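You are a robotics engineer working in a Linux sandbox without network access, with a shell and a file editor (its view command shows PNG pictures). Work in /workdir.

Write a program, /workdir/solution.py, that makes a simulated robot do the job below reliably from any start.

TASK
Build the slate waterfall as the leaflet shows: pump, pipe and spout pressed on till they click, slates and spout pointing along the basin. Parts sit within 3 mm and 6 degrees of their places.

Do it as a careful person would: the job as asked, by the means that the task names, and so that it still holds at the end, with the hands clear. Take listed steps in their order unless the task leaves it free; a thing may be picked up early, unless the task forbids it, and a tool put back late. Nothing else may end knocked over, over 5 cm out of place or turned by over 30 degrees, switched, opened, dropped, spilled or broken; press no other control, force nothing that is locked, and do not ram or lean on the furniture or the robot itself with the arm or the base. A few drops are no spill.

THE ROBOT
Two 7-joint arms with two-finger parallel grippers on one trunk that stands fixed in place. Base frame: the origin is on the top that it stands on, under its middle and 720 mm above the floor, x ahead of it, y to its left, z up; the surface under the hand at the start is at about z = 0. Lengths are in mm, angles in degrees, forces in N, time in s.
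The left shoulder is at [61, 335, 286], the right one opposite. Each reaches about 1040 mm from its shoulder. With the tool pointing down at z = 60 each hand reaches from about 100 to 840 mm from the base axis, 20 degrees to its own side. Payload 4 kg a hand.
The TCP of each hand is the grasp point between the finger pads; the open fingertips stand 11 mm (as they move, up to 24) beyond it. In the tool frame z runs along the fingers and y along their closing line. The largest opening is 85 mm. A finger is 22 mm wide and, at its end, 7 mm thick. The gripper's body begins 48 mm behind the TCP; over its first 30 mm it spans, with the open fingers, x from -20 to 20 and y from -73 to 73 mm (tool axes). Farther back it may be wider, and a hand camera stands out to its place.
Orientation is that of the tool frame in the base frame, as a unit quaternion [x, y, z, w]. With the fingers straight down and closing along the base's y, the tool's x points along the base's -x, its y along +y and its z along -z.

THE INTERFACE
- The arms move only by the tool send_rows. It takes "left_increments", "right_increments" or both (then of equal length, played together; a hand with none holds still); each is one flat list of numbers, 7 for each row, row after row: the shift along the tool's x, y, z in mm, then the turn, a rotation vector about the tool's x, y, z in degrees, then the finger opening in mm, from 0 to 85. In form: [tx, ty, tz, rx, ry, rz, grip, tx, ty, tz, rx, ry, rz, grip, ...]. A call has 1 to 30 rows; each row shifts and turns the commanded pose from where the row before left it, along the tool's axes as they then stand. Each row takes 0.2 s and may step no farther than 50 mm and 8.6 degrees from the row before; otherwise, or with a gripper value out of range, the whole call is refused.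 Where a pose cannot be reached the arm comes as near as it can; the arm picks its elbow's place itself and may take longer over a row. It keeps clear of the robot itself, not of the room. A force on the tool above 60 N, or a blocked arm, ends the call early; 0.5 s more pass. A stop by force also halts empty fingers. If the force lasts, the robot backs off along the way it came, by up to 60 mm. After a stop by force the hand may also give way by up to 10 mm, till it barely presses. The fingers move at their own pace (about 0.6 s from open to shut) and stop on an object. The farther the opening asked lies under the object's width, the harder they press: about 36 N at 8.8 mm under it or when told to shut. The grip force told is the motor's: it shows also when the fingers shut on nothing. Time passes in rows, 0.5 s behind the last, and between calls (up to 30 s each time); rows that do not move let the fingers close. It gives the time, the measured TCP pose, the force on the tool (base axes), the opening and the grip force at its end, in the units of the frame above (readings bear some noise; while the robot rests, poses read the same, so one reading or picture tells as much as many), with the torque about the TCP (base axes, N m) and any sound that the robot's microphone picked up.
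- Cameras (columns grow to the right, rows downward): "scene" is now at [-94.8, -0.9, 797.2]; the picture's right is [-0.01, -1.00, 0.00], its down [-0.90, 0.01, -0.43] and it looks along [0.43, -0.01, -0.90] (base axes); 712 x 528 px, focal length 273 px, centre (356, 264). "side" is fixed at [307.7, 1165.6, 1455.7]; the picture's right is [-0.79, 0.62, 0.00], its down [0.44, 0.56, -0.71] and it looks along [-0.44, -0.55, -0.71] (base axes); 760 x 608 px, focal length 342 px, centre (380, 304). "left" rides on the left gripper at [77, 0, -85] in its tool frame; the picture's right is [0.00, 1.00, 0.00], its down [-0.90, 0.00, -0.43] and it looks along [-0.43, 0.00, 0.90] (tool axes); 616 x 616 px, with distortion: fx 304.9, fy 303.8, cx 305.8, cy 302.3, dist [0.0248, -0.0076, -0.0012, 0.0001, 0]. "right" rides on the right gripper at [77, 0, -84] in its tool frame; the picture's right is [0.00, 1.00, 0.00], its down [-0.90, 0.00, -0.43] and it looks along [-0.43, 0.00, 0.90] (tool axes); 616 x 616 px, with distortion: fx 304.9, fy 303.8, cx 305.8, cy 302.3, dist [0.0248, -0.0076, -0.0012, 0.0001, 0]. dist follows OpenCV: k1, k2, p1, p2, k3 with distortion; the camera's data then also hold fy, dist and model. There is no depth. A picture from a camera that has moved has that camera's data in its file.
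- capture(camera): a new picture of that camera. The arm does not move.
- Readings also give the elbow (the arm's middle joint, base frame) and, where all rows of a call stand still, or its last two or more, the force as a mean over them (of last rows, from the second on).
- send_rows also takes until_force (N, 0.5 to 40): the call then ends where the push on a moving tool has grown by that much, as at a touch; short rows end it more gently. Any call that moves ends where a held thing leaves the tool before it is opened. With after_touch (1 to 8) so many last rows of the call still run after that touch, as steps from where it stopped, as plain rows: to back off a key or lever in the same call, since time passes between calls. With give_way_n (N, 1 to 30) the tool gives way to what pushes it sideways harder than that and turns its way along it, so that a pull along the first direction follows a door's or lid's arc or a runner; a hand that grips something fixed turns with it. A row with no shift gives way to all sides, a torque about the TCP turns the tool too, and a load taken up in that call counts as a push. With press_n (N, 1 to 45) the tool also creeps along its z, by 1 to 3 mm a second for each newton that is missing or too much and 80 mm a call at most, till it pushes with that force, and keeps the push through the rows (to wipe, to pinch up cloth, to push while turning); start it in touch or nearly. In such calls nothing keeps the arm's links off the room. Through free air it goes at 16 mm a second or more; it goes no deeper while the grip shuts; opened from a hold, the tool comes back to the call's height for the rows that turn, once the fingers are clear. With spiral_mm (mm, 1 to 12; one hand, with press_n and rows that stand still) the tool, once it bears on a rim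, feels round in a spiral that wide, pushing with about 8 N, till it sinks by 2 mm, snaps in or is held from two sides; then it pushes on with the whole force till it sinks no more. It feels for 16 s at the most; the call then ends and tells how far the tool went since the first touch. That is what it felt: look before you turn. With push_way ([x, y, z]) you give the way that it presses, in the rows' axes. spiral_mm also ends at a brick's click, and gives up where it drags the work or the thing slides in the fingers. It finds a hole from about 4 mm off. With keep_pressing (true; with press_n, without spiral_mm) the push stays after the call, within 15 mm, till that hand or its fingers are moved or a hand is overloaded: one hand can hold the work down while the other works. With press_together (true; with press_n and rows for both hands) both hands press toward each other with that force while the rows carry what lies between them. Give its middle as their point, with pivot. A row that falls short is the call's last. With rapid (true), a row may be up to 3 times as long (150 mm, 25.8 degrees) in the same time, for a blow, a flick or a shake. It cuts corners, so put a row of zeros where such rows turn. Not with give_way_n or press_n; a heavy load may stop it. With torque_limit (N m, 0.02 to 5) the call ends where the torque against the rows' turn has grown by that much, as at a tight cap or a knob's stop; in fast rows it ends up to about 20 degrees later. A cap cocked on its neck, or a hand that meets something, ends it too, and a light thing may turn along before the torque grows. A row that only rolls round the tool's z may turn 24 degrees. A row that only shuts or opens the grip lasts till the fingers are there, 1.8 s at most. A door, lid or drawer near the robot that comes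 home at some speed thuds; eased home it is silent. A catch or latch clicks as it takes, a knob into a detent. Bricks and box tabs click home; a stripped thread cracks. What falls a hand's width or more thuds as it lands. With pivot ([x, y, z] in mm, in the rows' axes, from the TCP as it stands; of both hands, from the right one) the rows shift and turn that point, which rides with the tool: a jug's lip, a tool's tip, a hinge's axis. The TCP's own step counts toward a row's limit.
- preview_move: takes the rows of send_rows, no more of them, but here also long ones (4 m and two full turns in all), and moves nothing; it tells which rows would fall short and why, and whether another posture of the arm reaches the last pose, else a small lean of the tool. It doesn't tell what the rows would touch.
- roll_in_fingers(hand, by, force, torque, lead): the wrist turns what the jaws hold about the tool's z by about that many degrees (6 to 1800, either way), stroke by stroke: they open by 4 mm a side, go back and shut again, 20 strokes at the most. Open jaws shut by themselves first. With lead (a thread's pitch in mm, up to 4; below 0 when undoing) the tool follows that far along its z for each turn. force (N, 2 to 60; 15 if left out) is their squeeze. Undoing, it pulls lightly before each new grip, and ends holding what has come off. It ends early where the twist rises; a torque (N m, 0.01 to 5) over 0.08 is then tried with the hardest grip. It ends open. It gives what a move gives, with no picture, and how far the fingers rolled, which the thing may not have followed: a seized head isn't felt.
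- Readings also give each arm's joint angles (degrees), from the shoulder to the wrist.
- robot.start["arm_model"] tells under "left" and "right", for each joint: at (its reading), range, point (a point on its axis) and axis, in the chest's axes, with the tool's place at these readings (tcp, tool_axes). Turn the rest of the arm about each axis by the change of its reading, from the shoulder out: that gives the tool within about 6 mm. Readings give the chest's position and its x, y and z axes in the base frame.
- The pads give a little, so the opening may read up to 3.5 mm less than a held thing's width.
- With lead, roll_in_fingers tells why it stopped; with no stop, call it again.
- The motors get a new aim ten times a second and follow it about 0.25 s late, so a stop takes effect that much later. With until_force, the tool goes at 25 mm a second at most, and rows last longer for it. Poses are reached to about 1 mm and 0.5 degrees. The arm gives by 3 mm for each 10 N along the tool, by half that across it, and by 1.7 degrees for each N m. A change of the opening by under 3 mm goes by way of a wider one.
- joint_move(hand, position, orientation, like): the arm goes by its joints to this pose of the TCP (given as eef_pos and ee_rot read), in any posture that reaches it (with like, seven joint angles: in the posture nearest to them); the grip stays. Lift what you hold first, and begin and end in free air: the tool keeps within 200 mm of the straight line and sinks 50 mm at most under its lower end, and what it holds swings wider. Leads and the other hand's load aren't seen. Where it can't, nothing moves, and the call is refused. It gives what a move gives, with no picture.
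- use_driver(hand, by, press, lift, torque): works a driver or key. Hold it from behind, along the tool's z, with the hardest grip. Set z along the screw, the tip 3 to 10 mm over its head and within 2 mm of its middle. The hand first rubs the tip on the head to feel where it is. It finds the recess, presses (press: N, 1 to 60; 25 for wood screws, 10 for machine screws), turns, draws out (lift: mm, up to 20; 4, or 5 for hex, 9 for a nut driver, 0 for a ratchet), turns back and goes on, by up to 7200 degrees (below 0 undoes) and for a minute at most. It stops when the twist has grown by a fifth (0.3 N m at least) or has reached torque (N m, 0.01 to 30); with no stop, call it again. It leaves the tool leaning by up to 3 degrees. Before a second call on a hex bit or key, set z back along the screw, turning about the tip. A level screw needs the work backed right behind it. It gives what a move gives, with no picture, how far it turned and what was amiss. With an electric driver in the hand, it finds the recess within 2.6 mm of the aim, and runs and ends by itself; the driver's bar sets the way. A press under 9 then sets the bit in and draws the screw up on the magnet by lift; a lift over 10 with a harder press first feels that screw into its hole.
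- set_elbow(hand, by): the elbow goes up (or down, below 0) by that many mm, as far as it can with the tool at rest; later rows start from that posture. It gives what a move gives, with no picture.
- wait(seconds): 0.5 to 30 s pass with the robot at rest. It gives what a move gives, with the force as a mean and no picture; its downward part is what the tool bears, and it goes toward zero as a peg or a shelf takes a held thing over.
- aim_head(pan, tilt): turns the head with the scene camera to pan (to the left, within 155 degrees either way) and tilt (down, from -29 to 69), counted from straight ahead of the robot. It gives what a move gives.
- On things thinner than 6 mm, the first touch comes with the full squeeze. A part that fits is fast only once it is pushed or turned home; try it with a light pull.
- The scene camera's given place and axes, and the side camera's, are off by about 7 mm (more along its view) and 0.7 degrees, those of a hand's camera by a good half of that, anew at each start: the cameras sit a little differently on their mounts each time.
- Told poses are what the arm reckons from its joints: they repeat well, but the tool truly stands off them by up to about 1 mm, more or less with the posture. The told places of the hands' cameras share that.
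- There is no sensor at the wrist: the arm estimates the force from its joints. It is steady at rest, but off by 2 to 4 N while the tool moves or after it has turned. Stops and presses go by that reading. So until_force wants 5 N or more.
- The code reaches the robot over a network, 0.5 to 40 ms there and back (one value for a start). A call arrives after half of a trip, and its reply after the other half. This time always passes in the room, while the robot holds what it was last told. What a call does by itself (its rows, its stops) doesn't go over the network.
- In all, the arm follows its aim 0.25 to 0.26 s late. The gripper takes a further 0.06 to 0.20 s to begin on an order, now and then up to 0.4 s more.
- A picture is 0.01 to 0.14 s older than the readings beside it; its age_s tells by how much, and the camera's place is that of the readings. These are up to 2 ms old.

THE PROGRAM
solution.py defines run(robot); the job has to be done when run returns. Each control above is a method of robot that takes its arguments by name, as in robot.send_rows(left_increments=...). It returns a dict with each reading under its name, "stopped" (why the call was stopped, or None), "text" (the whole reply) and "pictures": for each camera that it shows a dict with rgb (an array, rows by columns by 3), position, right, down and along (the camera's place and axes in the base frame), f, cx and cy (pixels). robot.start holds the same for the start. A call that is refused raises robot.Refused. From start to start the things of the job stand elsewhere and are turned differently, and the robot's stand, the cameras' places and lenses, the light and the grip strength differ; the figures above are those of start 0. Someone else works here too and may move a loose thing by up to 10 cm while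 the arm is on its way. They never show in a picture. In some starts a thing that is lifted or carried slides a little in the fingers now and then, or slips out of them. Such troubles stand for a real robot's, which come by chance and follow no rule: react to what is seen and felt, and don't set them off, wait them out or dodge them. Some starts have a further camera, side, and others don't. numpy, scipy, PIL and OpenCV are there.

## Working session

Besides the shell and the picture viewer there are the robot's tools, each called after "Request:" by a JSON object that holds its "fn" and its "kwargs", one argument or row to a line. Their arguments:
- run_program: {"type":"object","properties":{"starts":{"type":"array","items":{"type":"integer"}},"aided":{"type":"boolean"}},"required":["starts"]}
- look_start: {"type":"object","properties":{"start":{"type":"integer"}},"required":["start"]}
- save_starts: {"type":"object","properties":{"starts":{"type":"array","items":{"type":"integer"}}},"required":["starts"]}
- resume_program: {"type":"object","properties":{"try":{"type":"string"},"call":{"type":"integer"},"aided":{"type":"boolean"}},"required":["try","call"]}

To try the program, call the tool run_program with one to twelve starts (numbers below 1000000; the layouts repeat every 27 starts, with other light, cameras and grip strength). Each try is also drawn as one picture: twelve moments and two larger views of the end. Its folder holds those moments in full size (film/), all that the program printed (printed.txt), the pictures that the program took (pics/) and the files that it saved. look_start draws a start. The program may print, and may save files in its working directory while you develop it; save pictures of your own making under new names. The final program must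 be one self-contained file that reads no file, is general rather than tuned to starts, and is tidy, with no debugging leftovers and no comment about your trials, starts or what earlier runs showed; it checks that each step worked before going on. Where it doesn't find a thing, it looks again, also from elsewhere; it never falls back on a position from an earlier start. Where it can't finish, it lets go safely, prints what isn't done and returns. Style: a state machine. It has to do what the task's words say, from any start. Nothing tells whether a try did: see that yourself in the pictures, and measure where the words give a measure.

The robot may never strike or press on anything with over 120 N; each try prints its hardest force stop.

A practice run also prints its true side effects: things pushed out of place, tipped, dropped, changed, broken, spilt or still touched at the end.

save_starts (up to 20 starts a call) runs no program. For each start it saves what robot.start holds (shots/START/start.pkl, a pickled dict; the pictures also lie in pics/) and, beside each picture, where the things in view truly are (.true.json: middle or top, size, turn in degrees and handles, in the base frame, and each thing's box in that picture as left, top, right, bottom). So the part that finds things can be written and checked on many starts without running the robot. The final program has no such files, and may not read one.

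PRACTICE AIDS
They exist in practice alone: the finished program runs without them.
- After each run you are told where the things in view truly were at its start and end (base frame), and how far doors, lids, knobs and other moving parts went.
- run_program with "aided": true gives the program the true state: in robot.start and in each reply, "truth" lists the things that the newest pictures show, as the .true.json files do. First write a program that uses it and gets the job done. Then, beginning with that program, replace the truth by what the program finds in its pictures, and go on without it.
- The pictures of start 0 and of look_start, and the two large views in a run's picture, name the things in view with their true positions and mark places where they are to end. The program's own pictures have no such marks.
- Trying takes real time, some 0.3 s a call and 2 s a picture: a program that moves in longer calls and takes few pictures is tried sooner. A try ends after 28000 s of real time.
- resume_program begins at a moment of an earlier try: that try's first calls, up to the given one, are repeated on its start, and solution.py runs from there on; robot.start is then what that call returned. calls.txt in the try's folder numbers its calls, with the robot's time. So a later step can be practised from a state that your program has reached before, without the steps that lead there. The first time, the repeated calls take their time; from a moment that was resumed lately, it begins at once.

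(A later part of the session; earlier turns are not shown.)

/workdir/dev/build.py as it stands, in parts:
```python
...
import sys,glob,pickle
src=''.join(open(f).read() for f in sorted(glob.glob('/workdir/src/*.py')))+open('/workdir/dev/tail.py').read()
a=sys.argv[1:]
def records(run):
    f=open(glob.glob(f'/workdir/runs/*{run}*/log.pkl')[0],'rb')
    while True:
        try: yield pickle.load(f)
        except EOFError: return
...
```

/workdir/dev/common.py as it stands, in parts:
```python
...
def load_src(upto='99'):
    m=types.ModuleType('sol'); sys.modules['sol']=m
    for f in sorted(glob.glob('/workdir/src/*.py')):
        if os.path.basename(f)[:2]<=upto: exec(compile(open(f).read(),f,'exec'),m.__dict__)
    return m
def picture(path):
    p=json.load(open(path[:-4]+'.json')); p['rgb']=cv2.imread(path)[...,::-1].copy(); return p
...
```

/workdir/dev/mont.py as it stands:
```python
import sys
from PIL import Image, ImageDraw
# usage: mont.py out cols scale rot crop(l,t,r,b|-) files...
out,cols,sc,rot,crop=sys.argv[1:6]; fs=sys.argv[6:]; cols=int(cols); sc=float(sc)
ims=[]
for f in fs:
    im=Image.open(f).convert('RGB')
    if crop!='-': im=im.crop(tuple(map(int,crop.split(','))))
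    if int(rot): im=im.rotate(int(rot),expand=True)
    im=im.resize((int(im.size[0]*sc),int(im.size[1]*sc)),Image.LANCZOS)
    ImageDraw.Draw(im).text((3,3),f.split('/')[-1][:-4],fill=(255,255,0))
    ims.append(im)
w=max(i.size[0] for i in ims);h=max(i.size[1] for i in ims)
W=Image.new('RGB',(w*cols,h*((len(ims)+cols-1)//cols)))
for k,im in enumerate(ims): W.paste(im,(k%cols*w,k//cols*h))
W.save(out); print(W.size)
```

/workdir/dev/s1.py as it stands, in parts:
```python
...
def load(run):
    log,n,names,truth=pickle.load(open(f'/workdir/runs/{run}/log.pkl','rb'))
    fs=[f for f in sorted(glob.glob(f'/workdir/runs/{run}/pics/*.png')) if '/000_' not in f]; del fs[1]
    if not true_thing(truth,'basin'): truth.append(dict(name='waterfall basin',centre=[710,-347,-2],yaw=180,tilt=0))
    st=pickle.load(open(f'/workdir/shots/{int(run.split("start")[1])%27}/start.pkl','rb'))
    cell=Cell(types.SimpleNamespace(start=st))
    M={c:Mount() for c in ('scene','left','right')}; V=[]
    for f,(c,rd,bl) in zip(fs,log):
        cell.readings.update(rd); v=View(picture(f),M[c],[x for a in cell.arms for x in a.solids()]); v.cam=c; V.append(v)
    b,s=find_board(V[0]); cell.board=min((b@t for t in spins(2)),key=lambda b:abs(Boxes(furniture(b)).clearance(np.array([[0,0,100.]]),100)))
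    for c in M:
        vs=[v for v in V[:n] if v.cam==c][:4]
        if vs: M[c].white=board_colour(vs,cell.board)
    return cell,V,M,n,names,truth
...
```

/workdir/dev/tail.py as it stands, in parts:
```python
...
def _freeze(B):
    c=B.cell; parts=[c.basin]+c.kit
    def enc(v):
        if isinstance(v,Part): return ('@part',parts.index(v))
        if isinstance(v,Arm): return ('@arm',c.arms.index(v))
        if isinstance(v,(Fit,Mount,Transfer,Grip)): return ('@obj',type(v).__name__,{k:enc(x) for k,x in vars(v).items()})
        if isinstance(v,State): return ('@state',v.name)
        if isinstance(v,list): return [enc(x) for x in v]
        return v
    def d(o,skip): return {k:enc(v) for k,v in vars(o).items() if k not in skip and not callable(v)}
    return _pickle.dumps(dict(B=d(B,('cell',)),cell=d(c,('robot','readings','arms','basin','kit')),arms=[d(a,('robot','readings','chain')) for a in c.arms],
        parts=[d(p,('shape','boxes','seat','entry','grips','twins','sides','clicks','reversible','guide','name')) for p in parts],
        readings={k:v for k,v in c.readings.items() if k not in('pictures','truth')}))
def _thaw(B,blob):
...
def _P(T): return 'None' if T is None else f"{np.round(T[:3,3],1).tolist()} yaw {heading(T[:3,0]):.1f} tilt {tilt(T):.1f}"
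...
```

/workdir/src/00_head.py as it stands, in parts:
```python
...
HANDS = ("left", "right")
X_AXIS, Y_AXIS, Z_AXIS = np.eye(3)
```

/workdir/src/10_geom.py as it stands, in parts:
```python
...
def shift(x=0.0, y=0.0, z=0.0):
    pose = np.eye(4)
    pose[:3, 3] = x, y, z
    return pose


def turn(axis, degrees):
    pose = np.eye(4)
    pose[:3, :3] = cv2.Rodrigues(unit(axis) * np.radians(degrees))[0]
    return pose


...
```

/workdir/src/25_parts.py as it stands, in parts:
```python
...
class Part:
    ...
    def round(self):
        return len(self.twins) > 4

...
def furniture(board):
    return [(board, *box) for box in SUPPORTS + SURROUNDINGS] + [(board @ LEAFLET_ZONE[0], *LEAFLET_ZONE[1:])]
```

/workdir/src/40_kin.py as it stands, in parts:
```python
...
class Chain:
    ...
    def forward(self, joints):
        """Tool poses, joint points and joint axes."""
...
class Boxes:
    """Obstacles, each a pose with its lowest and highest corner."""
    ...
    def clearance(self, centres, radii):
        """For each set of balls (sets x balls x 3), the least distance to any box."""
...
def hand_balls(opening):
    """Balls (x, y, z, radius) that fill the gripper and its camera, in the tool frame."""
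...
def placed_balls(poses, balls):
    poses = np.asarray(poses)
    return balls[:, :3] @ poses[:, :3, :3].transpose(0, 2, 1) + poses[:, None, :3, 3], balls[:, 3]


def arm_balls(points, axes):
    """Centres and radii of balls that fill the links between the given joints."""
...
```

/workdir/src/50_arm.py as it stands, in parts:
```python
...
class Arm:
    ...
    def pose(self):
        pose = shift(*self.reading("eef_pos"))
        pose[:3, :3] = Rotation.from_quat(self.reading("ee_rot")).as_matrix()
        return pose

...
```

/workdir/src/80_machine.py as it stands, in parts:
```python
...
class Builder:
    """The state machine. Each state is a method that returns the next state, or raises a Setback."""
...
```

```bash
cd /workdir; sed -n 1,250p runs/008_start25/trace.txt | grep -v " pic " | cut -c1-210
```

```text
CLEAR_VIEW basin #0 t=0 cpu=2 real=1
    #1 send_ l  -> [318.4, 163.3, 367.2] F[0.8, -0.1, -0.5] w85.2  
    #2 send_ r  -> [308.8, -147.9, 369.5] F[1.9, -1.6, 0.9] w85.2  
    #3 joint l  -> [253.0, 256.3, 290.1] F[-3.6, -1.2, 0.2] w85.2  
    #4 joint l  -> [279.9, 335.0, 220.2] F[-5.5, -1.9, 0.4] w85.2  
    #5 joint r  -> [250.9, -248.6, 291.0] F[1.2, 2.2, -3.4] w85.2  
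    #6 joint r  -> [280.2, -335.5, 219.5] F[-1.4, 6.3, -5.2] w85.2  
FIND_BENCH basin #6 t=20 cpu=2 real=27
SURVEY basin #7 t=20 cpu=6 real=35
    #8 joint l  -> [322.8, 137.0, 222.3] F[-6.1, 0.0, -1.1] w85.2  
    #10 joint l  -> [323.8, 140.9, 221.7] F[-4.7, -1.9, 0.8] w85.2  
    #12 joint l  -> [319.4, 138.5, 221.8] F[-3.3, 1.0, -2.8] w85.2  
    #14 joint l  -> [379.1, 63.2, 181.6] F[-1.2, 0.3, -0.5] w85.2  
    #15 joint l  -> [399.7, -11.9, 193.0] F[3.2, 1.3, 1.2] w85.2  
    #17 joint l  -> [328.0, 90.6, 205.6] F[2.1, -0.2, 0.1] w85.2  
    #18 joint l  -> [353.3, 157.9, 256.0] F[-1.6, 0.1, -0.1] w85.2 stopped (left hand): the arm was blocked; the commanded pose is now the measured one 
!! SURVEY: the left arm was stopped on its way
RECOVER basin #18 t=52 cpu=11 real=85
CLEAR_VIEW basin #18 t=52 cpu=11 real=85
    #19 send_ l  -> [325.7, 173.8, 256.2] F[-0.9, -0.8, -0.4] w85.2  
    #20 send_ r  -> [280.2, -335.4, 219.8] F[-1.0, 5.8, -5.3] w85.2  
    #21 joint l  -> [279.9, 335.1, 219.5] F[-5.5, -2.2, -1.3] w85.2  
    #22 joint r  -> [280.3, -335.4, 219.8] F[-1.3, 6.2, -5.3] w85.2  
FIND_BENCH basin #22 t=61 cpu=11 real=96
SURVEY basin #23 t=61 cpu=16 real=103
    #24 joint l  -> [300.8, 132.9, 249.6] F[-5.4, 0.8, -1.2] w85.2  
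    #26 joint l  -> [301.9, 137.1, 249.9] F[-5.5, -0.6, 0.0] w85.2  
    #28 joint l  -> [297.5, 134.5, 249.2] F[-3.5, 1.3, -3.2] w85.2  
    #30 joint l  -> [378.2, -15.7, 221.2] F[3.6, 0.2, -0.4] w85.2  
    #32 joint l  -> [227.9, -16.0, 256.4] F[3.8, -0.3, 0.5] w85.2  
    #33 joint l  -> [347.2, 195.3, 294.5] F[-3.1, -1.8, -0.6] w85.2  
    #35 joint l  -> [303.1, 320.5, 293.7] F[-2.1, -1.9, -0.9] w85.2  
    #36 joint l  -> [347.6, 445.3, 294.3] F[-2.1, -1.2, -0.7] w85.2  
    #38 joint l  -> [279.7, 335.4, 220.6] F[-5.2, 0.0, -1.5] w85.2  
    #39 joint r  -> [302.5, -178.7, 283.3] F[-0.9, 5.3, -5.7] w85.2  
    #40 joint r  -> [340.3, 42.4, 250.3] F[-0.7, 3.7, -4.2] w85.2  
    #42 joint r  -> [285.6, 18.0, 235.4] F[0.7, 3.0, -4.4] w85.2  
    #44 joint r  -> [312.1, 96.5, 256.2] F[-0.6, -1.6, 0.0] w85.2  
    #46 joint r  -> [292.7, 25.8, 263.0] F[-0.9, -2.1, 2.3] w85.2  
    #47 joint r  -> [193.9, -3.5, 301.0] F[-0.5, -2.0, 2.0] w85.2  
    #49 joint r  -> [348.6, -131.9, 295.5] F[0.1, 3.3, 0.4] w85.2  
    #51 joint r  -> [306.2, -268.1, 296.6] F[2.0, 1.9, -0.5] w85.2  
    #52 joint r  -> [348.5, -392.8, 294.8] F[-0.4, 1.6, -1.6] w85.2  
      sighting pump 0.64 [219.2, 349.0, 8.8] yaw 156.2 tilt 0.0
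      sighting filter block 0.84 [172.6, 104.0, 16.3] yaw 172.3 tilt 0.0
      sighting pipe 0.51 [273.2, 415.6, 7.9] yaw 25.6 tilt 0.0
      sighting grate 0.76 [402.3, 344.5, 9.2] yaw -90.1 tilt 0.0
      sighting long slate 0.77 [262.5, -161.8, 9.5] yaw -90.2 tilt 0.0
      sighting medium slate 0.74 [347.3, -162.5, 7.9] yaw -90.1 tilt 0.0
      sighting short slate 0.75 [420.6, -128.7, 8.0] yaw -75.3 tilt 0.0
      sighting spout 0.62 [186.4, -20.5, 1.4] yaw 152.7 tilt 0.0
      sighting first fern 0.65 [183.0, -142.4, 0.8] yaw 26.7 tilt 0.0
      sighting second fern 0.53 [344.9, -283.4, 9.1] yaw 96.6 tilt 0.0
      sighting pipe 0.51 [273.2, 415.6, 7.9] yaw 25.6 tilt 0.0
    #54 joint r  -> [280.1, -335.3, 220.1] F[-1.3, 4.8, -4.2] w85.2  
    #55 joint l  -> [251.9, 377.5, 212.2] F[-5.6, -1.9, -3.0] w85.2  
    #57 joint l  -> [270.2, 412.0, 218.6] F[-4.9, -2.7, 0.5] w85.2  
      sighting pipe 0.61 [272.5, 414.0, 135.7] yaw 19.7 tilt 179.5
      sighting second fern 0.53 [344.9, -283.4, 9.1] yaw 96.6 tilt 0.0
    #59 joint l  -> [280.0, 335.0, 219.5] F[-6.2, 0.5, 0.3] w85.2  
    #60 joint r  -> [269.1, -334.4, 235.9] F[-2.0, 3.9, -4.1] w85.2  
    #61 joint r  -> [339.0, -333.7, 236.8] F[-0.3, 5.8, -3.8] w85.2  
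    #63 joint r  -> [268.7, -333.9, 196.8] F[-1.6, 4.1, -5.0] w85.2  
    #64 joint r  -> [345.3, -268.0, 242.8] F[-1.6, 3.4, -5.9] w85.2  
      sighting second fern 0.64 [344.8, -282.8, 10.1] yaw -106.0 tilt 0.0
CHOOSE basin #65 t=193 cpu=63 real=343
LOCATE pump #65 t=193 cpu=63 real=343
    #66 joint r  -> [279.9, -334.9, 220.0] F[0.1, 6.1, -6.3] w85.2  
    #67 joint l  -> [195.6, 348.8, 139.3] F[-5.1, -1.4, 0.2] w85.2  
    #69 joint l  -> [227.7, 340.1, 140.6] F[-7.1, 0.0, -1.4] w85.2  
      sighting pump 0.61 [218.7, 349.1, 9.6] yaw 156.2 tilt 0.0
PLAN pump #70 t=201 cpu=65 real=360
      plan pump left aside False cost 1.5 w 34 open 52 tool [-9.3, 0.0, 36.1] yaw 180.0 tilt 150.0
PICK pump #70 t=201 cpu=66 real=361
    #71 send_ l  -> [227.6, 340.2, 140.6] F[-6.8, 0.1, -1.1] w52.4  
    #72 joint l  -> [245.9, 337.4, 79.9] F[-6.4, -0.9, 0.5] w52.4  
    #74 send_ l  -> [245.4, 337.4, 80.3] F[-5.2, -0.6, 0.0] w52.4  
    #75 send_ l {'until_force': 12.0} -> [226.0, 345.6, 45.5] F[1.6, 0.5, 0.2] w52.4  
    #76 send_ l {'until_force': 12.0} -> [227.8, 345.6, 45.7] F[-1.7, -0.4, -0.8] w52.4  
    #77 send_ l  -> [227.7, 345.7, 45.8] F[-2.9, -0.4, -0.4] w34.0  
    #78 send_ l  -> [227.3, 345.7, 91.4] F[-1.4, 0.6, -3.1] w34.0  
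CARRY pump #78 t=214 cpu=66 real=382
      held 0.80 moved [-0.1, 0.7, 0.1, -0.0, 0.2, 0.2]
    #80 joint l  -> [275.2, 247.5, 129.7] F[-0.8, 1.9, -2.1] w34.0  
    #81 joint l  -> [366.1, 153.1, 120.9] F[-2.0, 0.9, -2.2] w34.0  
AIM pump #81 t=218 cpu=67 real=392
      held 0.76 moved [0.1, -0.1, 0.1, 0.0, 0.0, -0.0]
    #83 send_ l  -> [381.4, 153.3, 120.5] F[-1.7, 1.2, -3.2] w34.0  
      held 0.85 moved [0.1, -0.0, 0.1, 0.0, 0.0, -0.0]
    #85 send_ l  -> [320.7, 154.5, 121.5] F[-0.3, -0.2, -2.4] w34.0  
      held 0.85 moved [0.1, -0.1, 0.0, 0.0, 0.0, -0.0]
      basin True [346.6, 109.1, 9.8] yaw -90.2 tilt 0.0
      goal-seat [0.0, 0.0, 0.0, 0.0, 0.0, -0.0]
LOWER pump #86 t=220 cpu=68 real=404
    #87 send_ l  -> [365.4, 153.8, 120.1] F[-1.2, 1.0, -2.4] w34.0  
    #88 send_ l {'until_force': 12.0} -> [365.3, 153.9, 73.6] F[0.3, -0.3, -1.2] w34.0  
      held 0.76 moved [-0.0, 0.1, 0.0, 0.0, 0.0, -0.0]
    #90 send_ l  -> [365.3, 154.3, 66.6] F[0.6, 0.0, -0.2] w34.0  
    #91 send_ l  -> [365.2, 153.2, 66.4] F[1.6, -0.6, -1.6] w34.0  
    #92 send_ l  -> [364.8, 154.5, 66.3] F[0.7, -1.6, -0.5] w34.0  
    #93 send_ l {'until_force': 12.0} -> [365.4, 155.1, 53.8] F[-0.2, 2.2, 6.2] w34.0  ['heard: snap']
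PRESS pump #93 t=229 cpu=68 real=424
RELEASE pump #93 t=229 cpu=68 real=424
    #94 send_ l  -> [365.3, 155.1, 53.7] F[0.7, 0.6, 0.9] w43.2  
    #95 send_ l  -> [365.4, 133.3, 86.7] F[-0.6, 1.9, -1.4] w43.2  
VERIFY pump #95 t=232 cpu=68 real=430
    #96 joint l  -> [364.4, 178.2, 166.0] F[-0.1, -0.1, -1.0] w43.2  
    #98 joint l  -> [351.7, 237.3, 143.3] F[-1.9, -1.2, 2.6] w43.2  
      basin True [346.4, 108.7, 9.9] yaw -90.2 tilt 0.0
      in place pump True [0.3, 0.0, -0.3, 0.2, -0.1, -0.4]
CHOOSE pump #99 t=237 cpu=70 real=442
LOCATE filter block #99 t=237 cpu=70 real=442
    #100 joint l  -> [281.1, 186.6, 152.0] F[1.9, 0.3, 0.6] w43.2  
    #101 joint l  -> [203.7, 167.3, 96.0] F[2.5, 0.1, 2.8] w43.2  
    #103 joint l  -> [217.1, 114.2, 112.2] F[1.1, 2.4, 0.7] w43.2  
      sighting filter block 0.87 [172.6, 104.1, 16.7] yaw 172.6 tilt 0.0
PLAN filter block #104 t=244 cpu=72 real=457
      plan filter block left aside False cost 0.5 w 36 open 54 tool [-4.6, 0.0, 19.5] yaw 180.0 tilt 160.0
PICK filter block #104 t=244 cpu=72 real=457
    #105 send_ l  -> [217.1, 114.4, 112.2] F[1.5, 1.9, 0.5] w54.5  
    #106 joint l  -> [190.7, 101.4, 73.5] F[-2.4, 1.3, -0.1] w54.0  
    #108 send_ l  -> [190.6, 101.5, 73.7] F[-2.3, 0.9, -0.4] w54.0  
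    #109 send_ l {'until_force': 12.0} -> [177.3, 104.3, 36.3] F[1.1, -1.3, 2.2] w54.0  
    #110 send_ l {'until_force': 12.0} -> [176.6, 102.9, 36.6] F[0.4, 0.4, -0.1] w54.0  
    #111 send_ l  -> [176.6, 102.9, 36.7] F[0.6, 0.4, -0.1] w36.0  
    #112 send_ l  -> [177.0, 103.0, 82.3] F[-0.3, 0.4, -2.1] w36.0  
CARRY filter block #112 t=259 cpu=73 real=480
      held 0.90 moved [-0.8, 0.6, 0.3, -0.1, 0.1, 0.3]
    #114 joint l  -> [215.0, 114.9, 139.3] F[1.2, 1.9, -1.8] w36.0  
    #115 joint l  -> [365.7, 115.2, 103.7] F[-0.7, 0.9, -1.5] w36.0  
AIM filter block #115 t=264 cpu=74 real=495
      held 0.88 moved [1.0, -0.2, 0.6, 0.1, -1.3, -0.2]
    #117 send_ l  -> [378.2, 123.1, 103.7] F[-0.3, 1.2, -1.5] w36.0  
      held 0.79 moved [-0.1, 0.0, -0.1, -0.0, -0.0, 0.0]
    #119 send_ l  -> [320.0, 114.5, 103.4] F[3.0, 3.0, -2.6] w36.0  
      held 0.84 moved [-0.1, -0.0, -0.1, 0.0, -0.0, -0.0]
      basin True [346.8, 108.8, 9.8] yaw -90.1 tilt 0.0
      goal-seat [0.0, -0.0, -0.0, 0.0, 0.0, -0.0]
LOWER filter block #120 t=267 cpu=75 real=507
    #121 send_ l  -> [366.4, 116.6, 105.1] F[-0.5, 0.7, -2.6] w36.0  
    #122 send_ l {'until_force': 12.0} -> [364.5, 116.4, 75.2] F[2.4, 0.1, 2.3] w36.0  
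      held 0.83 moved [0.0, -0.0, 0.0, -0.0, 0.0, 0.0]
    #124 send_ l  -> [365.4, 115.9, 68.1] F[0.6, -0.1, 2.2] w36.0  
    #125 send_ l  -> [365.2, 116.0, 68.2] F[1.6, 1.1, 1.8] w36.0  
    #126 send_ l  -> [365.3, 116.2, 66.9] F[1.9, 0.8, 0.8] w36.0  
    #127 send_ l {'until_force': 12.0} -> [364.9, 117.0, 54.7] F[0.6, 2.4, 4.8] w36.0  
      held 0.82 moved [0.1, 0.0, 0.1, -0.0, -0.0, 0.0]
      left -0.9
RELEASE filter block #128 t=275 cpu=75 real=526
    #129 send_ l  -> [364.9, 117.0, 54.7] F[0.3, 0.0, 1.0] w44.8  
    #130 send_ l  -> [364.4, 103.0, 91.8] F[-0.6, 0.0, -1.5] w44.8  
VERIFY filter block #130 t=278 cpu=75 real=532
    #131 joint l  -> [364.7, 137.6, 157.1] F[0.4, -1.1, -1.2] w44.8  
    #133 joint l  -> [349.7, 192.3, 134.5] F[-0.3, -1.7, 1.8] w44.8  
      basin True [346.6, 108.6, 9.9] yaw -90.2 tilt 0.0
      in place filter block True [0.4, -0.5, -0.4, 0.3, 0.0, -0.1]
CHOOSE filter block #134 t=283 cpu=77 real=543
LOCATE pipe #134 t=283 cpu=77 real=543
    #135 joint l  -> [282.2, 456.4, 211.9] F[-0.4, -1.0, 0.4] w44.8  
    #137 joint l  -> [271.4, 418.8, 217.2] F[-1.4, 1.2, -0.8] w44.8  
      sighting pipe 0.56 [272.5, 413.9, 135.8] yaw -148.8 tilt 179.4
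PLAN pipe #138 t=288 cpu=82 real=558
      plan pipe left aside False cost 0.1 w 14 open 32 tool [-2.6, 0.7, 107.3] yaw 165.0 tilt 160.0
PICK pipe #138 t=288 cpu=83 real=559
    #139 send_ l  -> [271.3, 419.0, 217.2] F[0.6, -0.3, 0.1] w32.0  
    #140 joint l  -> [295.6, 420.2, 170.8] F[-2.0, -0.4, 1.9] w32.0  
    #142 send_ l  -> [294.7, 419.9, 171.4] F[-1.7, -0.8, 1.1] w32.0  
    #143 send_ l  -> [295.9, 420.1, 171.7] F[-2.3, -1.8, 0.7] w32.0  
    #144 send_ l  -> [294.9, 419.7, 171.2] F[-1.3, -1.4, 1.6] w32.0  
    #145 send_ l {'until_force': 12.0} -> [273.9, 414.3, 114.0] F[1.1, 0.5, 0.6] w32.0  
    #146 send_ l {'until_force': 12.0} -> [275.9, 414.8, 114.5] F[-1.4, -1.0, -0.3] w32.0  
    #147 send_ l  -> [275.8, 415.0, 114.3] F[-1.3, -0.2, 0.2] w13.2  
    #148 send_ l  -> [275.5, 414.8, 159.6] F[-0.6, 0.8, -3.5] w13.2  
CARRY pipe #148 t=307 cpu=83 real=583
      held 0.84 moved [-0.1, 0.4, 0.0, -0.1, -0.7, 0.1]
    #150 joint l  -> [365.1, 229.4, 191.0] F[-0.4, 1.7, -2.1] w13.2  
    #151 joint l  -> [365.1, 159.2, 191.3] F[0.0, 1.7, -3.0] w13.2  
AIM pipe #151 t=312 cpu=84 real=596
      held 0.62 moved [3.6, -0.1, 4.2, 0.1, -4.3, -0.2]
    #153 send_ l  -> [379.9, 159.7, 191.0] F[-0.1, 0.8, -1.9] w13.2  
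      held 0.60 moved [0.0, -0.0, -0.0, 0.0, 0.0, -0.0]
    #155 send_ l  -> [320.4, 159.2, 191.6] F[1.3, 0.5, -2.0] w13.2  
      held 0.59 moved [-0.0, 0.1, -0.0, -0.1, 0.0, 0.0]
      basin True [346.8, 108.5, 9.9] yaw -90.2 tilt 0.0
      goal-seat [0.0, 0.1, 0.0, 0.0, -0.0, -0.0]
LOWER pipe #156 t=315 cpu=85 real=607
    #157 send_ l  -> [366.4, 162.6, 196.5] F[-1.4, 0.3, -3.0] w13.2  
    #158 send_ l {'until_force': 12.0} -> [365.1, 161.6, 182.1] F[2.0, -1.5, 2.7] w13.2  
      held 0.56 moved [0.0, 0.0, 0.0, -0.0, -0.0, 0.0]
    #160 send_ l  -> [365.1, 161.7, 176.1] F[2.1, -0.1, 1.1] w13.2  
    #161 send_ l  -> [365.8, 162.8, 174.4] F[1.8, -0.9, 1.2] w13.2  
    #162 send_ l  -> [365.2, 161.7, 175.4] F[1.9, 0.2, 0.4] w13.2  
    #163 send_ l {'until_force': 12.0} -> [365.5, 161.2, 162.9] F[0.4, 0.2, -0.8] w13.2 stopped in row 7 (left hand): the force on the tool changed by as much as was asked; the commanded pose now lies on the ro
      held 0.52 moved [-0.0, 0.0, -0.0, -0.0, -0.0, 0.0]
      left 4.5
    #165 send_ l  -> [365.3, 161.6, 168.2] F[0.0, 0.8, -1.3] w13.2  
    #166 send_ l  -> [365.4, 161.6, 168.1] F[0.0, 1.6, -1.4] w13.2  
    #167 send_ l  -> [365.9, 160.4, 168.0] F[-0.6, 1.3, -1.9] w13.2  
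```

View /workdir/runs/008_start19/film.png

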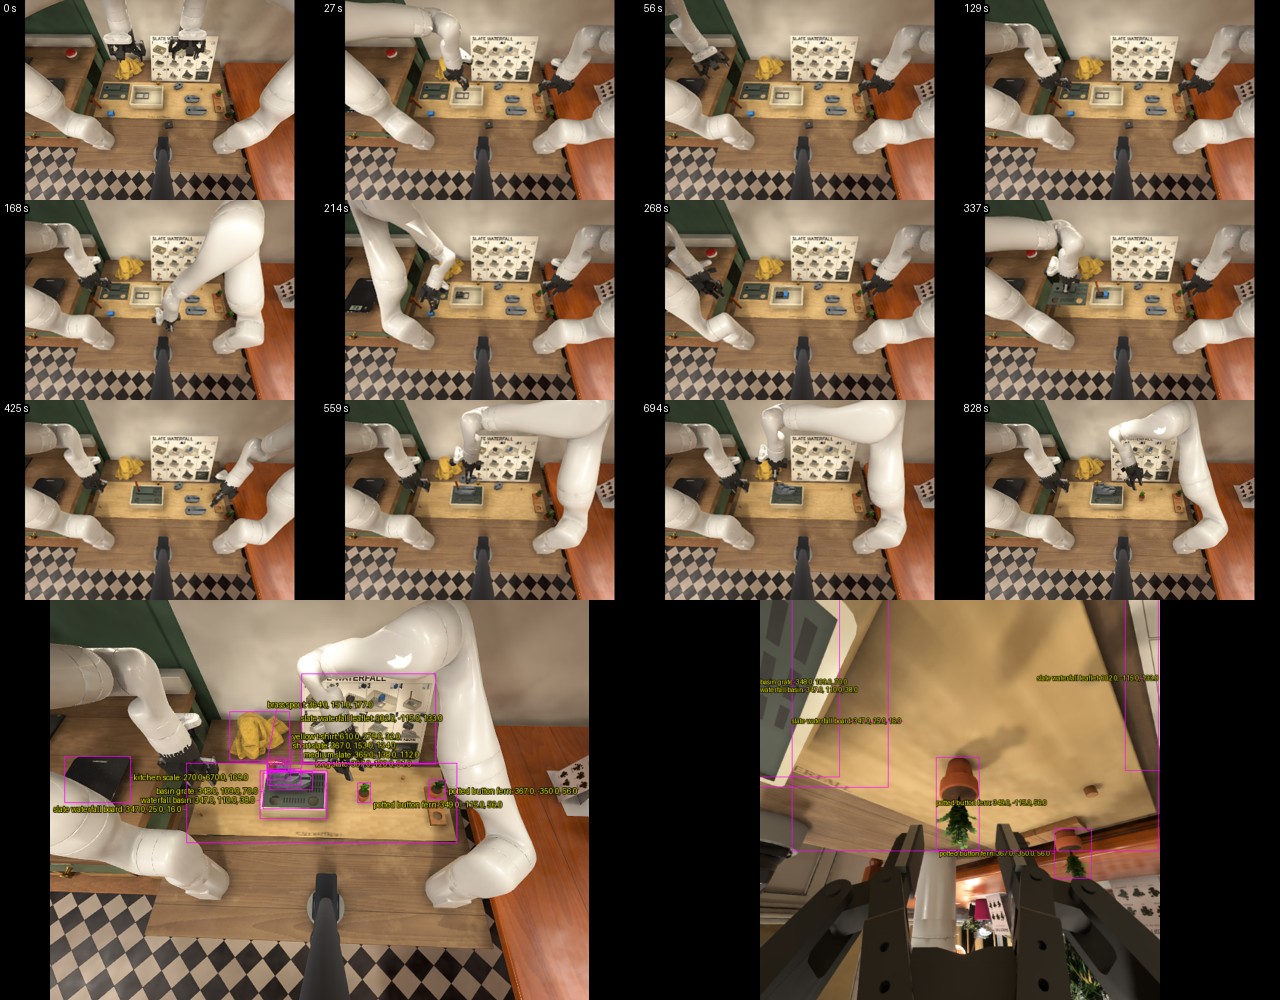

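```bash
cd /workdir; cat > dev/tr.sh <<'EOF'
# usage: tr.sh RUNGLOB FROM TO [all]  - condensed trace between call numbers
f=$(ls /workdir/runs/*$1*/trace.txt | tail -1)
awk -v a=$2 -v b=$3 '{ if (match($0,/#[0-9]+/)) n=substr($0,RSTART+1,RLENGTH-1)+0; if (n>=a && n<=b) print }' $f | sed -e 's/; the commanded pose.*//' -e 's/the force on the tool changed by as much as was asked/FORCE/' -e "s/{'until_force': \([0-9]*\).0}/UF\1/" -e 's/ cpu=.*//' -e 's/send_/s/' -e 's/, /,/g' -e 's/^    //' -e 's/ ([a-z]* hand)//' | if [ -z "$4" ]; then grep -vE "^#[0-9]+ (pic|joint|s [lr]  ->)[^']*[0-9t] *$" | grep -vE "held 0.[6-9]. moved .(-?0.[0-5].){6}$"; else cat; fi
EOF
bash dev/tr.sh 008_start19 125 420
```

```text
VERIFY filter block #126 t=253
  basin True [347.7,109.2,9.7] yaw -89.8 tilt 0.0
  in place filter block True [0.2,0.3,-0.5,0.1,-0.1,0.2]
CHOOSE filter block #130 t=258
LOCATE pipe #130 t=258
  sighting pipe 0.61 [272.7,414.3,5.4] yaw -159.4 tilt 0.0
PLAN pipe #134 t=265
  plan pipe left aside False cost 0.1 w 14 open 32 tool [-2.6,0.0,107.3] yaw 180.0 tilt 160.0
PICK pipe #134 t=265
#141 s l UF12 -> [276.2,415.2,113.2] F[1.6,-0.4,-0.5] w31.6  
#142 s l UF12 -> [275.2,414.4,112.9] F[-0.8,0.2,-0.6] w31.6  
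CARRY pipe #144 t=280
  held 0.88 moved [-0.2,-0.1,0.0,0.1,-1.2,-0.1]
AIM pipe #147 t=285
  held 0.67 moved [-2.0,-0.2,-2.1,0.0,1.8,-0.1]
  held 0.67 moved [0.2,0.0,1.8,-0.1,-0.2,0.1]
  basin True [347.9,109.2,9.8] yaw -89.8 tilt 0.0
  goal-seat [0.1,0.1,-0.0,-0.0,0.0,-0.0]
LOWER pipe #152 t=288
#154 s l UF12 -> [364.6,159.8,176.6] F[-0.8,-0.7,-0.8] w12.7  
#159 s l UF12 -> [364.9,160.2,151.3] F[-0.2,2.1,3.6] w12.7  
  left -1.0
PRESS pipe #160 t=296
#161 s l {'press_n': 25.0} -> [365.1,160.7,150.3] F[-3.3,5.8,23.3] w12.7  ['heard: snap']
RELEASE pipe #161 t=297
VERIFY pipe #163 t=300
  basin True [348.2,108.5,9.9] yaw -89.9 tilt 0.0
  in place pipe True [-0.3,-0.0,-0.6,-0.2,-0.2,0.0]
CHOOSE pipe #167 t=306
LOCATE grate #167 t=306
  sighting grate 0.79 [403.1,344.9,9.8] yaw -89.9 tilt 0.0
PLAN grate #172 t=314
  plan grate left aside False cost 1.3 w 34 open 52 tool [0.8,18.0,30.2] yaw 180.0 tilt 160.0
PICK grate #172 t=314
#179 s l UF12 -> [420.9,343.7,40.1] F[0.9,0.0,0.5] w52.1  
CARRY grate #181 t=333
AIM grate #184 t=339
  basin True [347.9,107.9,9.6] yaw -89.9 tilt 0.0
  goal-seat [-0.3,-0.4,-0.1,-0.0,0.0,-0.0]
LOWER grate #189 t=343
#195 s l UF12 -> [366.4,108.2,200.4] F[-0.6,-1.8,-2.6] w34.0  
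  left 111.6
#197 s l UF12 -> [366.1,107.3,88.5] F[2.5,3.7,2.6] w34.0  
  left -0.6
RELEASE grate #198 t=354
VERIFY grate #200 t=357
  basin True [347.6,108.1,9.8] yaw -90.0 tilt 0.0
  in place grate True [-0.4,-0.1,1.0,0.0,-0.2,0.2]
CHOOSE grate #204 t=362
LOCATE long slate #204 t=362
  sighting long slate 0.83 [262.8,-161.1,9.1] yaw -89.9 tilt 0.0
PLAN long slate #209 t=373
  plan long slate left aside True cost 1.4 w 56 open 74 tool [38.0,0.0,23.4] yaw 180.0 tilt 170.0
PICK long slate #209 t=373
#218 s l UF12 -> [262.3,-200.6,32.0] F[-0.3,0.0,-0.7] w74.5  
#219 s l UF12 -> [262.0,-200.5,33.0] F[-0.9,0.4,-0.7] w74.5  
#221 s l  -> [262.8,-200.2,77.8] F[-0.2,0.8,-0.2] w0.0 stopped in row 5: the held thing left the tool
!! PICK: the long slate slipped out of the fingers
RECOVER long slate #221 t=402
CHOOSE long slate #221 t=402
LOCATE long slate #221 t=402
  sighting long slate 0.86 [263.1,-158.8,8.7] yaw -88.7 tilt 0.0
  sighting long slate 0.83 [263.3,-159.4,9.4] yaw -88.6 tilt 0.0
PLAN long slate #232 t=425
  plan long slate left aside True cost 1.4 w 56 open 74 tool [38.0,0.0,23.4] yaw 180.0 tilt 170.0
PICK long slate #232 t=425
#241 s l UF12 -> [264.1,-197.4,32.0] F[1.4,-0.2,2.2] w74.8  
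#242 s l UF12 -> [264.1,-198.1,33.3] F[0.7,-1.2,0.6] w74.8  
SET_DOWN long slate #244 t=454
#250 s l UF12 -> [352.4,344.0,32.5] F[-0.1,2.3,3.6] w55.9  
CHOOSE long slate #252 t=471
LOCATE long slate #252 t=471
  sighting long slate 0.86 [391.4,343.8,9.9] yaw -179.8 tilt 0.0
PLAN long slate #256 t=476
  plan long slate left aside False cost 1.0 w 56 open 74 tool [40.2,0.0,23.5] yaw 180.0 tilt 180.0
PICK long slate #256 t=476
#263 s l UF12 -> [350.8,343.3,34.1] F[-0.4,-1.3,-1.8] w74.5  
#264 s l UF12 -> [351.5,344.5,32.8] F[-1.3,0.9,0.2] w74.5  
CARRY long slate #266 t=490
AIM long slate #269 t=500
  held 0.83 moved [-1.0,-0.6,-0.1,-0.0,0.0,0.0]
  basin True [348.1,108.0,9.6] yaw -89.9 tilt 0.0
  goal-seat [0.5,-0.3,-0.0,-0.0,-0.0,0.0]
LOWER long slate #274 t=503
#280 s l UF12 -> [365.1,123.7,192.2] F[0.3,-0.5,-2.6] w55.9  
  left 88.3
#282 s l UF12 -> [366.8,124.2,104.1] F[-0.7,0.1,-1.0] w55.9 stopped in row 19: FORCE
  left 0.2
RELEASE long slate #283 t=514
VERIFY long slate #285 t=516
  basin True [347.9,108.1,9.5] yaw -90.0 tilt 0.0
  in place long slate True [0.2,1.0,0.9,-0.3,0.0,-0.1]
CHOOSE long slate #289 t=522
LOCATE medium slate #289 t=522
  sighting medium slate 0.83 [347.0,-161.0,9.0] yaw -90.1 tilt 0.0
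PLAN medium slate #294 t=534
  plan medium slate right aside False cost 0.9 w 50 open 68 tool [27.6,0.0,29.0] yaw 180.0 tilt 170.0
PICK medium slate #294 t=534
#299 s r UF12 -> [348.2,-188.7,37.6] F[-0.3,0.0,-0.4] w68.0  
CARRY medium slate #301 t=549
  held 0.86 moved [0.0,0.7,0.1,-0.0,0.3,0.1]
AIM medium slate #304 t=555
  basin True [348.0,109.1,9.1] yaw -89.8 tilt 0.0
  goal-seat [0.3,0.0,-0.0,-0.0,0.0,0.0]
LOWER medium slate #309 t=559
#314 s r UF12 -> [365.5,136.6,196.1] F[0.0,-0.3,-2.2] w50.0  
  left 67.3
#316 s r UF12 -> [365.1,137.4,128.8] F[-1.5,-0.5,1.6] w50.0  
  left 0.1
RELEASE medium slate #317 t=567
VERIFY medium slate #319 t=571
  basin True [347.7,108.9,9.1] yaw -89.8 tilt 0.0
  in place medium slate True [-0.5,-0.7,0.9,-0.3,-0.2,-0.2]
CHOOSE medium slate #323 t=577
LOCATE short slate #323 t=577
  sighting short slate 0.79 [455.4,-107.8,9.7] yaw 121.4 tilt 0.0
PLAN short slate #327 t=584
  plan short slate left aside False cost 1.1 w 44 open 62 tool [5.6,0.0,26.5] yaw 180.0 tilt 170.0
PICK short slate #327 t=584
#337 s l UF12 -> [451.6,-102.6,35.8] F[0.4,0.4,2.2] w62.1  
#338 s l UF12 -> [451.7,-103.4,36.4] F[0.1,-0.3,-0.3] w62.1  
CARRY short slate #340 t=607
AIM short slate #343 t=615
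  held 0.79 moved [-1.6,0.3,0.7,-0.1,-0.2,-0.1]
  held 0.80 moved [-0.0,-0.0,2.1,0.1,-1.6,0.9]
  basin True [348.2,108.1,9.8] yaw -89.9 tilt 0.0
  goal-seat [0.4,-0.5,0.1,-0.0,0.0,-0.0]
LOWER short slate #348 t=619
#354 s l UF12 -> [365.4,158.2,198.0] F[0.4,-0.4,-0.9] w44.0  
  left 46.0
#356 s l UF12 -> [366.8,158.4,151.6] F[-3.2,0.7,1.4] w44.0  
  left -0.5
RELEASE short slate #357 t=628
VERIFY short slate #359 t=632
  basin True [348.1,107.9,9.6] yaw -90.0 tilt 0.0
  in place short slate True [0.1,0.6,0.7,-0.1,0.1,-0.1]
CHOOSE short slate #363 t=636
LOCATE spout #363 t=636
  sighting spout 0.78 [472.4,43.0,10.9] yaw 156.6 tilt 0.0
PLAN spout #367 t=644
  plan spout right aside False cost 1.3 w 22 open 40 tool [2.3,0.0,29.3] yaw 180.0 tilt 170.0
PICK spout #367 t=644
#378 s r UF12 -> [470.7,44.9,40.4] F[-0.2,-0.9,-0.2] w40.5  
CARRY spout #380 t=672
  held 0.75 moved [-0.1,0.9,0.1,-0.0,0.2,-0.4]
AIM spout #384 t=681
  held 0.85 moved [-1.7,-0.2,-0.6,-0.1,0.2,0.8]
  held 0.81 moved [-0.1,-0.0,2.2,-0.1,-1.9,-0.1]
  basin True [348.0,109.2,9.1] yaw -89.8 tilt 0.0
  goal-seat [0.4,0.0,0.0,0.0,0.0,-0.0]
LOWER spout #389 t=685
  held 0.75 moved [-0.9,-0.4,0.2,-0.1,1.6,2.0]
#395 s r UF12 -> [365.6,164.1,193.6] F[-1.2,1.1,2.0] w21.9  ['heard: snap']
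PRESS spout #395 t=692
RELEASE spout #395 t=692
VERIFY spout #397 t=694
  basin True [347.5,109.4,9.1] yaw -89.8 tilt 0.0
  in place spout True [0.5,-0.3,0.7,0.1,-0.0,-4.3]
CHOOSE spout #401 t=700
LOCATE first fern #401 t=700
  sighting first fern 0.73 [222.2,-385.5,9.4] yaw 116.4 tilt 0.0
PLAN first fern #405 t=708
  plan first fern right aside True cost 0.1 w 39 open 57 tool [-5.6,-5.6,46.8] yaw -135.0 tilt 150.0
PICK first fern #405 t=708
#412 s r UF12 -> [228.9,-387.8,56.5] F[0.3,-0.5,1.5] w57.2  
#413 s r UF12 -> [229.6,-387.7,56.8] F[-1.1,0.2,-0.3] w57.2  
SET_DOWN first fern #415 t=725
  held 0.73 moved [-1.8,0.3,1.9,-0.1,1.6,-0.1]
```

```bash
cd /workdir; cat > dev/replay.py <<'EOF'
from common import *
S=load_src(); exec(compile(open('/workdir/dev/tail.py').read(),'tail','exec'),S.__dict__); from sol import *
from sol import _thaw,_P,_six
np.set_printoptions(suppress=True,precision=2,linewidth=170)
class Run:
    class Refused(Exception): pass
    def __init__(s,name):
        s.dir=sorted(glob.glob(f'/workdir/runs/*{name}*'))[-1]; f=open(s.dir+'/log.pkl','rb'); s.R=[]
        while True:
            try: s.R.append(pickle.load(f))
            except Exception: break
        s.calls={r[1]:r for r in s.R if r[0]=='call'}; s.states=[r for r in s.R if r[0]=='state']
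        fs=sorted((f for f in glob.glob(s.dir+'/pics/*.png') if not os.path.basename(f).startswith('000')),key=lambda f:int(os.path.basename(f).split('_')[0]))
        s.files=dict(zip([n for n,r in s.calls.items() if r[2]=='capture'],fs))
        s.start=s.R[0][1]
        for c,p in s.start['pictures'].items(): p['rgb']=cv2.imread(f'{s.dir}/pics/000_{c}.png')[...,::-1].copy()
        s.n=0
    def reply(s,n):
        r=dict(s.calls[n][4])
        if n in s.files: r['pictures']={c:dict(p,rgb=cv2.imread(s.files[n])[...,::-1].copy()) for c,p in r['pictures'].items()}
        return r
    def at(s,n,state=None):
        """Builder as it was on entering the last state that began at or before call n."""
        st=[r for r in s.states if r[1]<=n and state in(None,r[2])][-1]; B=Builder(s); _thaw(B,st[3]); s.n=st[1]; s.B=B; s.state=st[2]; return B
    def view(s,n):
        c=s.B.cell; m=max(k for k,r in s.calls.items() if k<=n and r[2]!='capture' and isinstance(r[4],dict)); c.readings.update(s.calls[m][4]); s.n=n-1
        cam=s.calls[n][3]['camera']; return c.picture(cam,c.head if cam=='scene' else c.arms[HANDS.index(cam)].mount)
    def pics(s,a,b): return [n for n in s.files if a<=n<=b]
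    def __getattr__(s,name):
        def call(**k):
            s.n+=1; assert s.calls[s.n][2]==name,(s.n,name,s.calls[s.n][2]); return s.reply(s.n)
        return call
EOF
cd dev; cat > t1.py <<'EOF'
from replay import *
R=Run('008_start25'); B=R.at(18); c=B.cell; a=c.arms[0]
print('board',_P(c.board),B.basin_spot,_P(c.basin.pose))
for n in (15,17,18):
    r=R.calls[n]; q=np.array(r[4]['left_joint angles']); print(n,np.round(r[3]['like']),np.round(r[3]['position']),q,r[4]['left_elbow'],a.chain.forward(q)[1][0,5])
print(r[4]['text'][:900])
true=shift(347,25,10)@turn(Z_AXIS,-90)
t,p,ax=a.chain.forward(q)
for b in furniture(true): print(Boxes([b]).clearance(*arm_balls(p,ax)),Boxes([b]).clearance(*placed_balls(t,hand_balls(85))),b[1:])
B=R.at(23); print(_P(B.cell.board))
EOF
python3 t1.py
```

```text
Traceback (most recent call last):
  File "/workdir/dev/t1.py", line 3, in <module>
    print('board',_P(c.board),B.basin_spot,_P(c.basin.pose))
                  ^^
NameError: name '_P' is not defined
```

```bash
cd /workdir/dev; echo "P,six=_P,_six" >> replay.py; sed -i 's/_P(/P(/g' t1.py; python3 t1.py; bash tr.sh 008_start19 209 246 all | cut -c1-110; python3 mont.py /tmp/a.png 4 0.5 0 - $(ls ../runs/008_start25/pics/*.png | sed -n 5,12p)
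```

```text
board [364.1, 15.0, -10.0] yaw -91.5 tilt 0.0 [361.34 100.09  18.  ] [347.0, 108.5, 10.0] yaw -90.0 tilt 0.0
15 [ 53.  42.   0.  71.  13.  86. 169.] [400. -11. 193.] [ 52.6  41.7  -1.5  70.9  13.9  85.7 168.1] [233.9, 111.0, 599.9] [ 398.9  -128.36  479.23]
17 [ 44.  20.  -2. 103.   7.  67. 131.] [328.  91. 206.] [ 46.1  20.3  -0.3 102.6   6.1  66.8 131.3] [165.0, 228.8, 680.0] [342.18  32.5  509.55]
18 [ 26.   6.   0. 106.  -0.  67. 109.] [361. 180. 274.] [ 30.4   9.7  -1.3 105.9   1.8  67.  113.8] [123.2, 299.0, 701.0] [361.34 143.67 564.64]
time: 51.9
left_eef_pos: [353.3, 157.9, 256.0]
left_ee_rot: [-0.291, 0.956, 0.025, -0.006]
left_force: [-1.6, 0.1, -0.1]
left_wrist_torque: [0.06, -0.01, -0.04]
left_width: 85.2
left_finger_force: 0.1
left_joint angles: [30.4, 9.7, -1.3, 105.9, 1.8, 67.0, 113.8]
left_elbow: [123.2, 299.0, 701.0]
right_eef_pos: [280.4, -335.1, 219.8]
right_ee_rot: [1.0, 0.001, -0.001, 0.003]
right_force: [-0.9, 5.8, -5.1]
right_wrist_torque: [-1.4, 0.11, -0.09]
right_width: 85.2
right_finger_force: 0.0
right_joint angles: [-4.4, -5.4, -2.8, 129.3, 0.0, 56.2, 1.7]
right_elbow: [19.0, -331.9, 705.1]
the left forearm leant on something, up to 22 N
chest position: [0.0, -0.1, 285.6]
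chest axes: [[1.0, 0.0, 0.0], [0.0, 1.0, 0.0], [0.0, 0.0, 1.0]]
head pan, tilt: [9.6, 62.3]
stops so far: 1
stopped (left hand): the arm was blocked; the commanded pose is now the measured one
[328.08] [232.05] ((-425, -140, -10), (425, 140, 0))
[314.56] [242.05] ((-473, -430, -60), (474, 375, -10))
[213.95] [305.83] ((-2000, -330, -700), (-473, 380, 152))
[656.39] [593.33] ((474, -1000, -60), (2000, 380, 30))
[558.87] [485.44] ((351, -90, 0), (399, 50, 22))
[516.39] [432.56] ((282, 82, 0), (294, 94, 13))
[0.19] [144.64] ((-535, 70, 560), (370, 380, 660))
[299.93] [302.81] ((-2000, 370, -700), (2000, 600, 2000))
[229.79] [359.09] ((-2000, -330, 150), (-550, 380, 220))
[795.37] [758.85] ((700, -200, 30), (2000, 380, 250))
[283.03] [220.18] ((-465, 0, 0), (465, 200, 310))
[354.5, 30.7, 10.0] yaw -90.0 tilt 0.0
#209 pic 65 right
  sighting long slate 0.83 [262.8,-161.1,9.1] yaw -89.9 tilt 0.0
PLAN long slate #209 t=373
  plan long slate left aside True cost 1.4 w 56 open 74 tool [38.0,0.0,23.4] yaw 180.0 tilt 170.0
PICK long slate #209 t=373
#210 s l  -> [280.0,335.3,220.0] F[-0.8,1.3,5.1] w74.5  
#211 joint r  -> [280.1,-335.1,220.2] F[0.8,0.3,-0.1] w43.2  
#212 joint l  -> [289.4,240.0,208.5] F[0.9,-1.1,4.9] w74.5  
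#213 joint l  -> [262.7,-191.6,73.0] F[0.4,0.5,1.9] w74.5  
#214 pic 66 left
#215 s l  -> [263.0,-193.9,73.2] F[1.1,-0.2,1.9] w74.5  
#216 s l  -> [262.7,-193.0,72.8] F[0.9,0.8,1.9] w74.5  
#217 s l  -> [263.0,-193.1,74.0] F[0.8,0.7,2.1] w74.5  
#218 s l UF12 -> [262.3,-200.6,32.0] F[-0.3,0.0,-0.7] w74.5  
#219 s l UF12 -> [262.0,-200.5,33.0] F[-0.9,0.4,-0.7] w74.5  
#220 s l  -> [262.2,-200.6,33.3] F[-1.3,1.4,1.4] w55.9  
#221 s l  -> [262.8,-200.2,77.8] F[-0.2,0.8,-0.2] w0.0 stopped in row 5: the held thing left the tool
!! PICK: the long slate slipped out of the fingers
RECOVER long slate #221 t=402
CHOOSE long slate #221 t=402
LOCATE long slate #221 t=402
#222 joint l  -> [293.1,-57.0,213.1] F[0.4,-0.4,0.4] w0.0  
#223 joint l  -> [280.3,335.4,220.4] F[1.5,-0.5,2.4] w0.0  
#224 joint r  -> [242.3,-244.4,206.3] F[1.2,-1.2,-1.1] w43.2  
#225 pic 67 right
#226 joint r  -> [261.4,-207.8,212.3] F[1.2,-1.7,-1.2] w43.2  
#227 pic 68 right
  sighting long slate 0.86 [263.1,-158.8,8.7] yaw -88.7 tilt 0.0
#228 joint r  -> [297.1,-225.0,165.9] F[0.7,-0.6,-2.1] w43.2  
#229 joint r  -> [296.8,-294.8,130.6] F[1.9,-1.0,-2.0] w43.2  
#230 pic 69 right
#231 joint r  -> [258.9,-281.2,145.4] F[2.7,-0.8,-0.9] w43.2  
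#232 pic 70 right
  sighting long slate 0.83 [263.3,-159.4,9.4] yaw -88.6 tilt 0.0
PLAN long slate #232 t=425
  plan long slate left aside True cost 1.4 w 56 open 74 tool [38.0,0.0,23.4] yaw 180.0 tilt 170.0
PICK long slate #232 t=425
#233 s l  -> [280.1,335.3,220.3] F[0.7,1.6,2.2] w74.8  
#234 joint r  -> [280.1,-334.4,219.5] F[1.4,-0.9,-1.4] w43.2  
#235 joint l  -> [289.8,240.8,208.9] F[1.3,0.4,2.1] w74.8  
#236 joint l  -> [263.6,-190.5,73.4] F[0.0,0.6,0.2] w74.8  
#237 pic 71 left
#238 s l  -> [263.7,-190.4,73.4] F[0.6,1.1,-0.1] w74.8  
#239 s l  -> [263.8,-190.5,73.4] F[0.3,1.3,0.2] w74.8  
#240 s l  -> [262.8,-191.4,73.3] F[0.0,1.0,0.7] w74.8  
#241 s l UF12 -> [264.1,-197.4,32.0] F[1.4,-0.2,2.2] w74.8  
#242 s l UF12 -> [264.1,-198.1,33.3] F[0.7,-1.2,0.6] w74.8  
#243 s l  -> [263.3,-198.2,32.7] F[-0.7,-0.4,0.5] w55.9  
#244 s l  -> [263.5,-198.2,78.8] F[-0.9,-1.3,-6.3] w55.9  
SET_DOWN long slate #244 t=454
#245 pic 72 left
  held 0.85 moved [-0.2,-0.2,0.2,-0.0,0.1,0.0]
#246 joint l  -> [260.3,232.6,244.4] F[-0.2,1.1,-3.8] w55.9  
(1424, 616)
```

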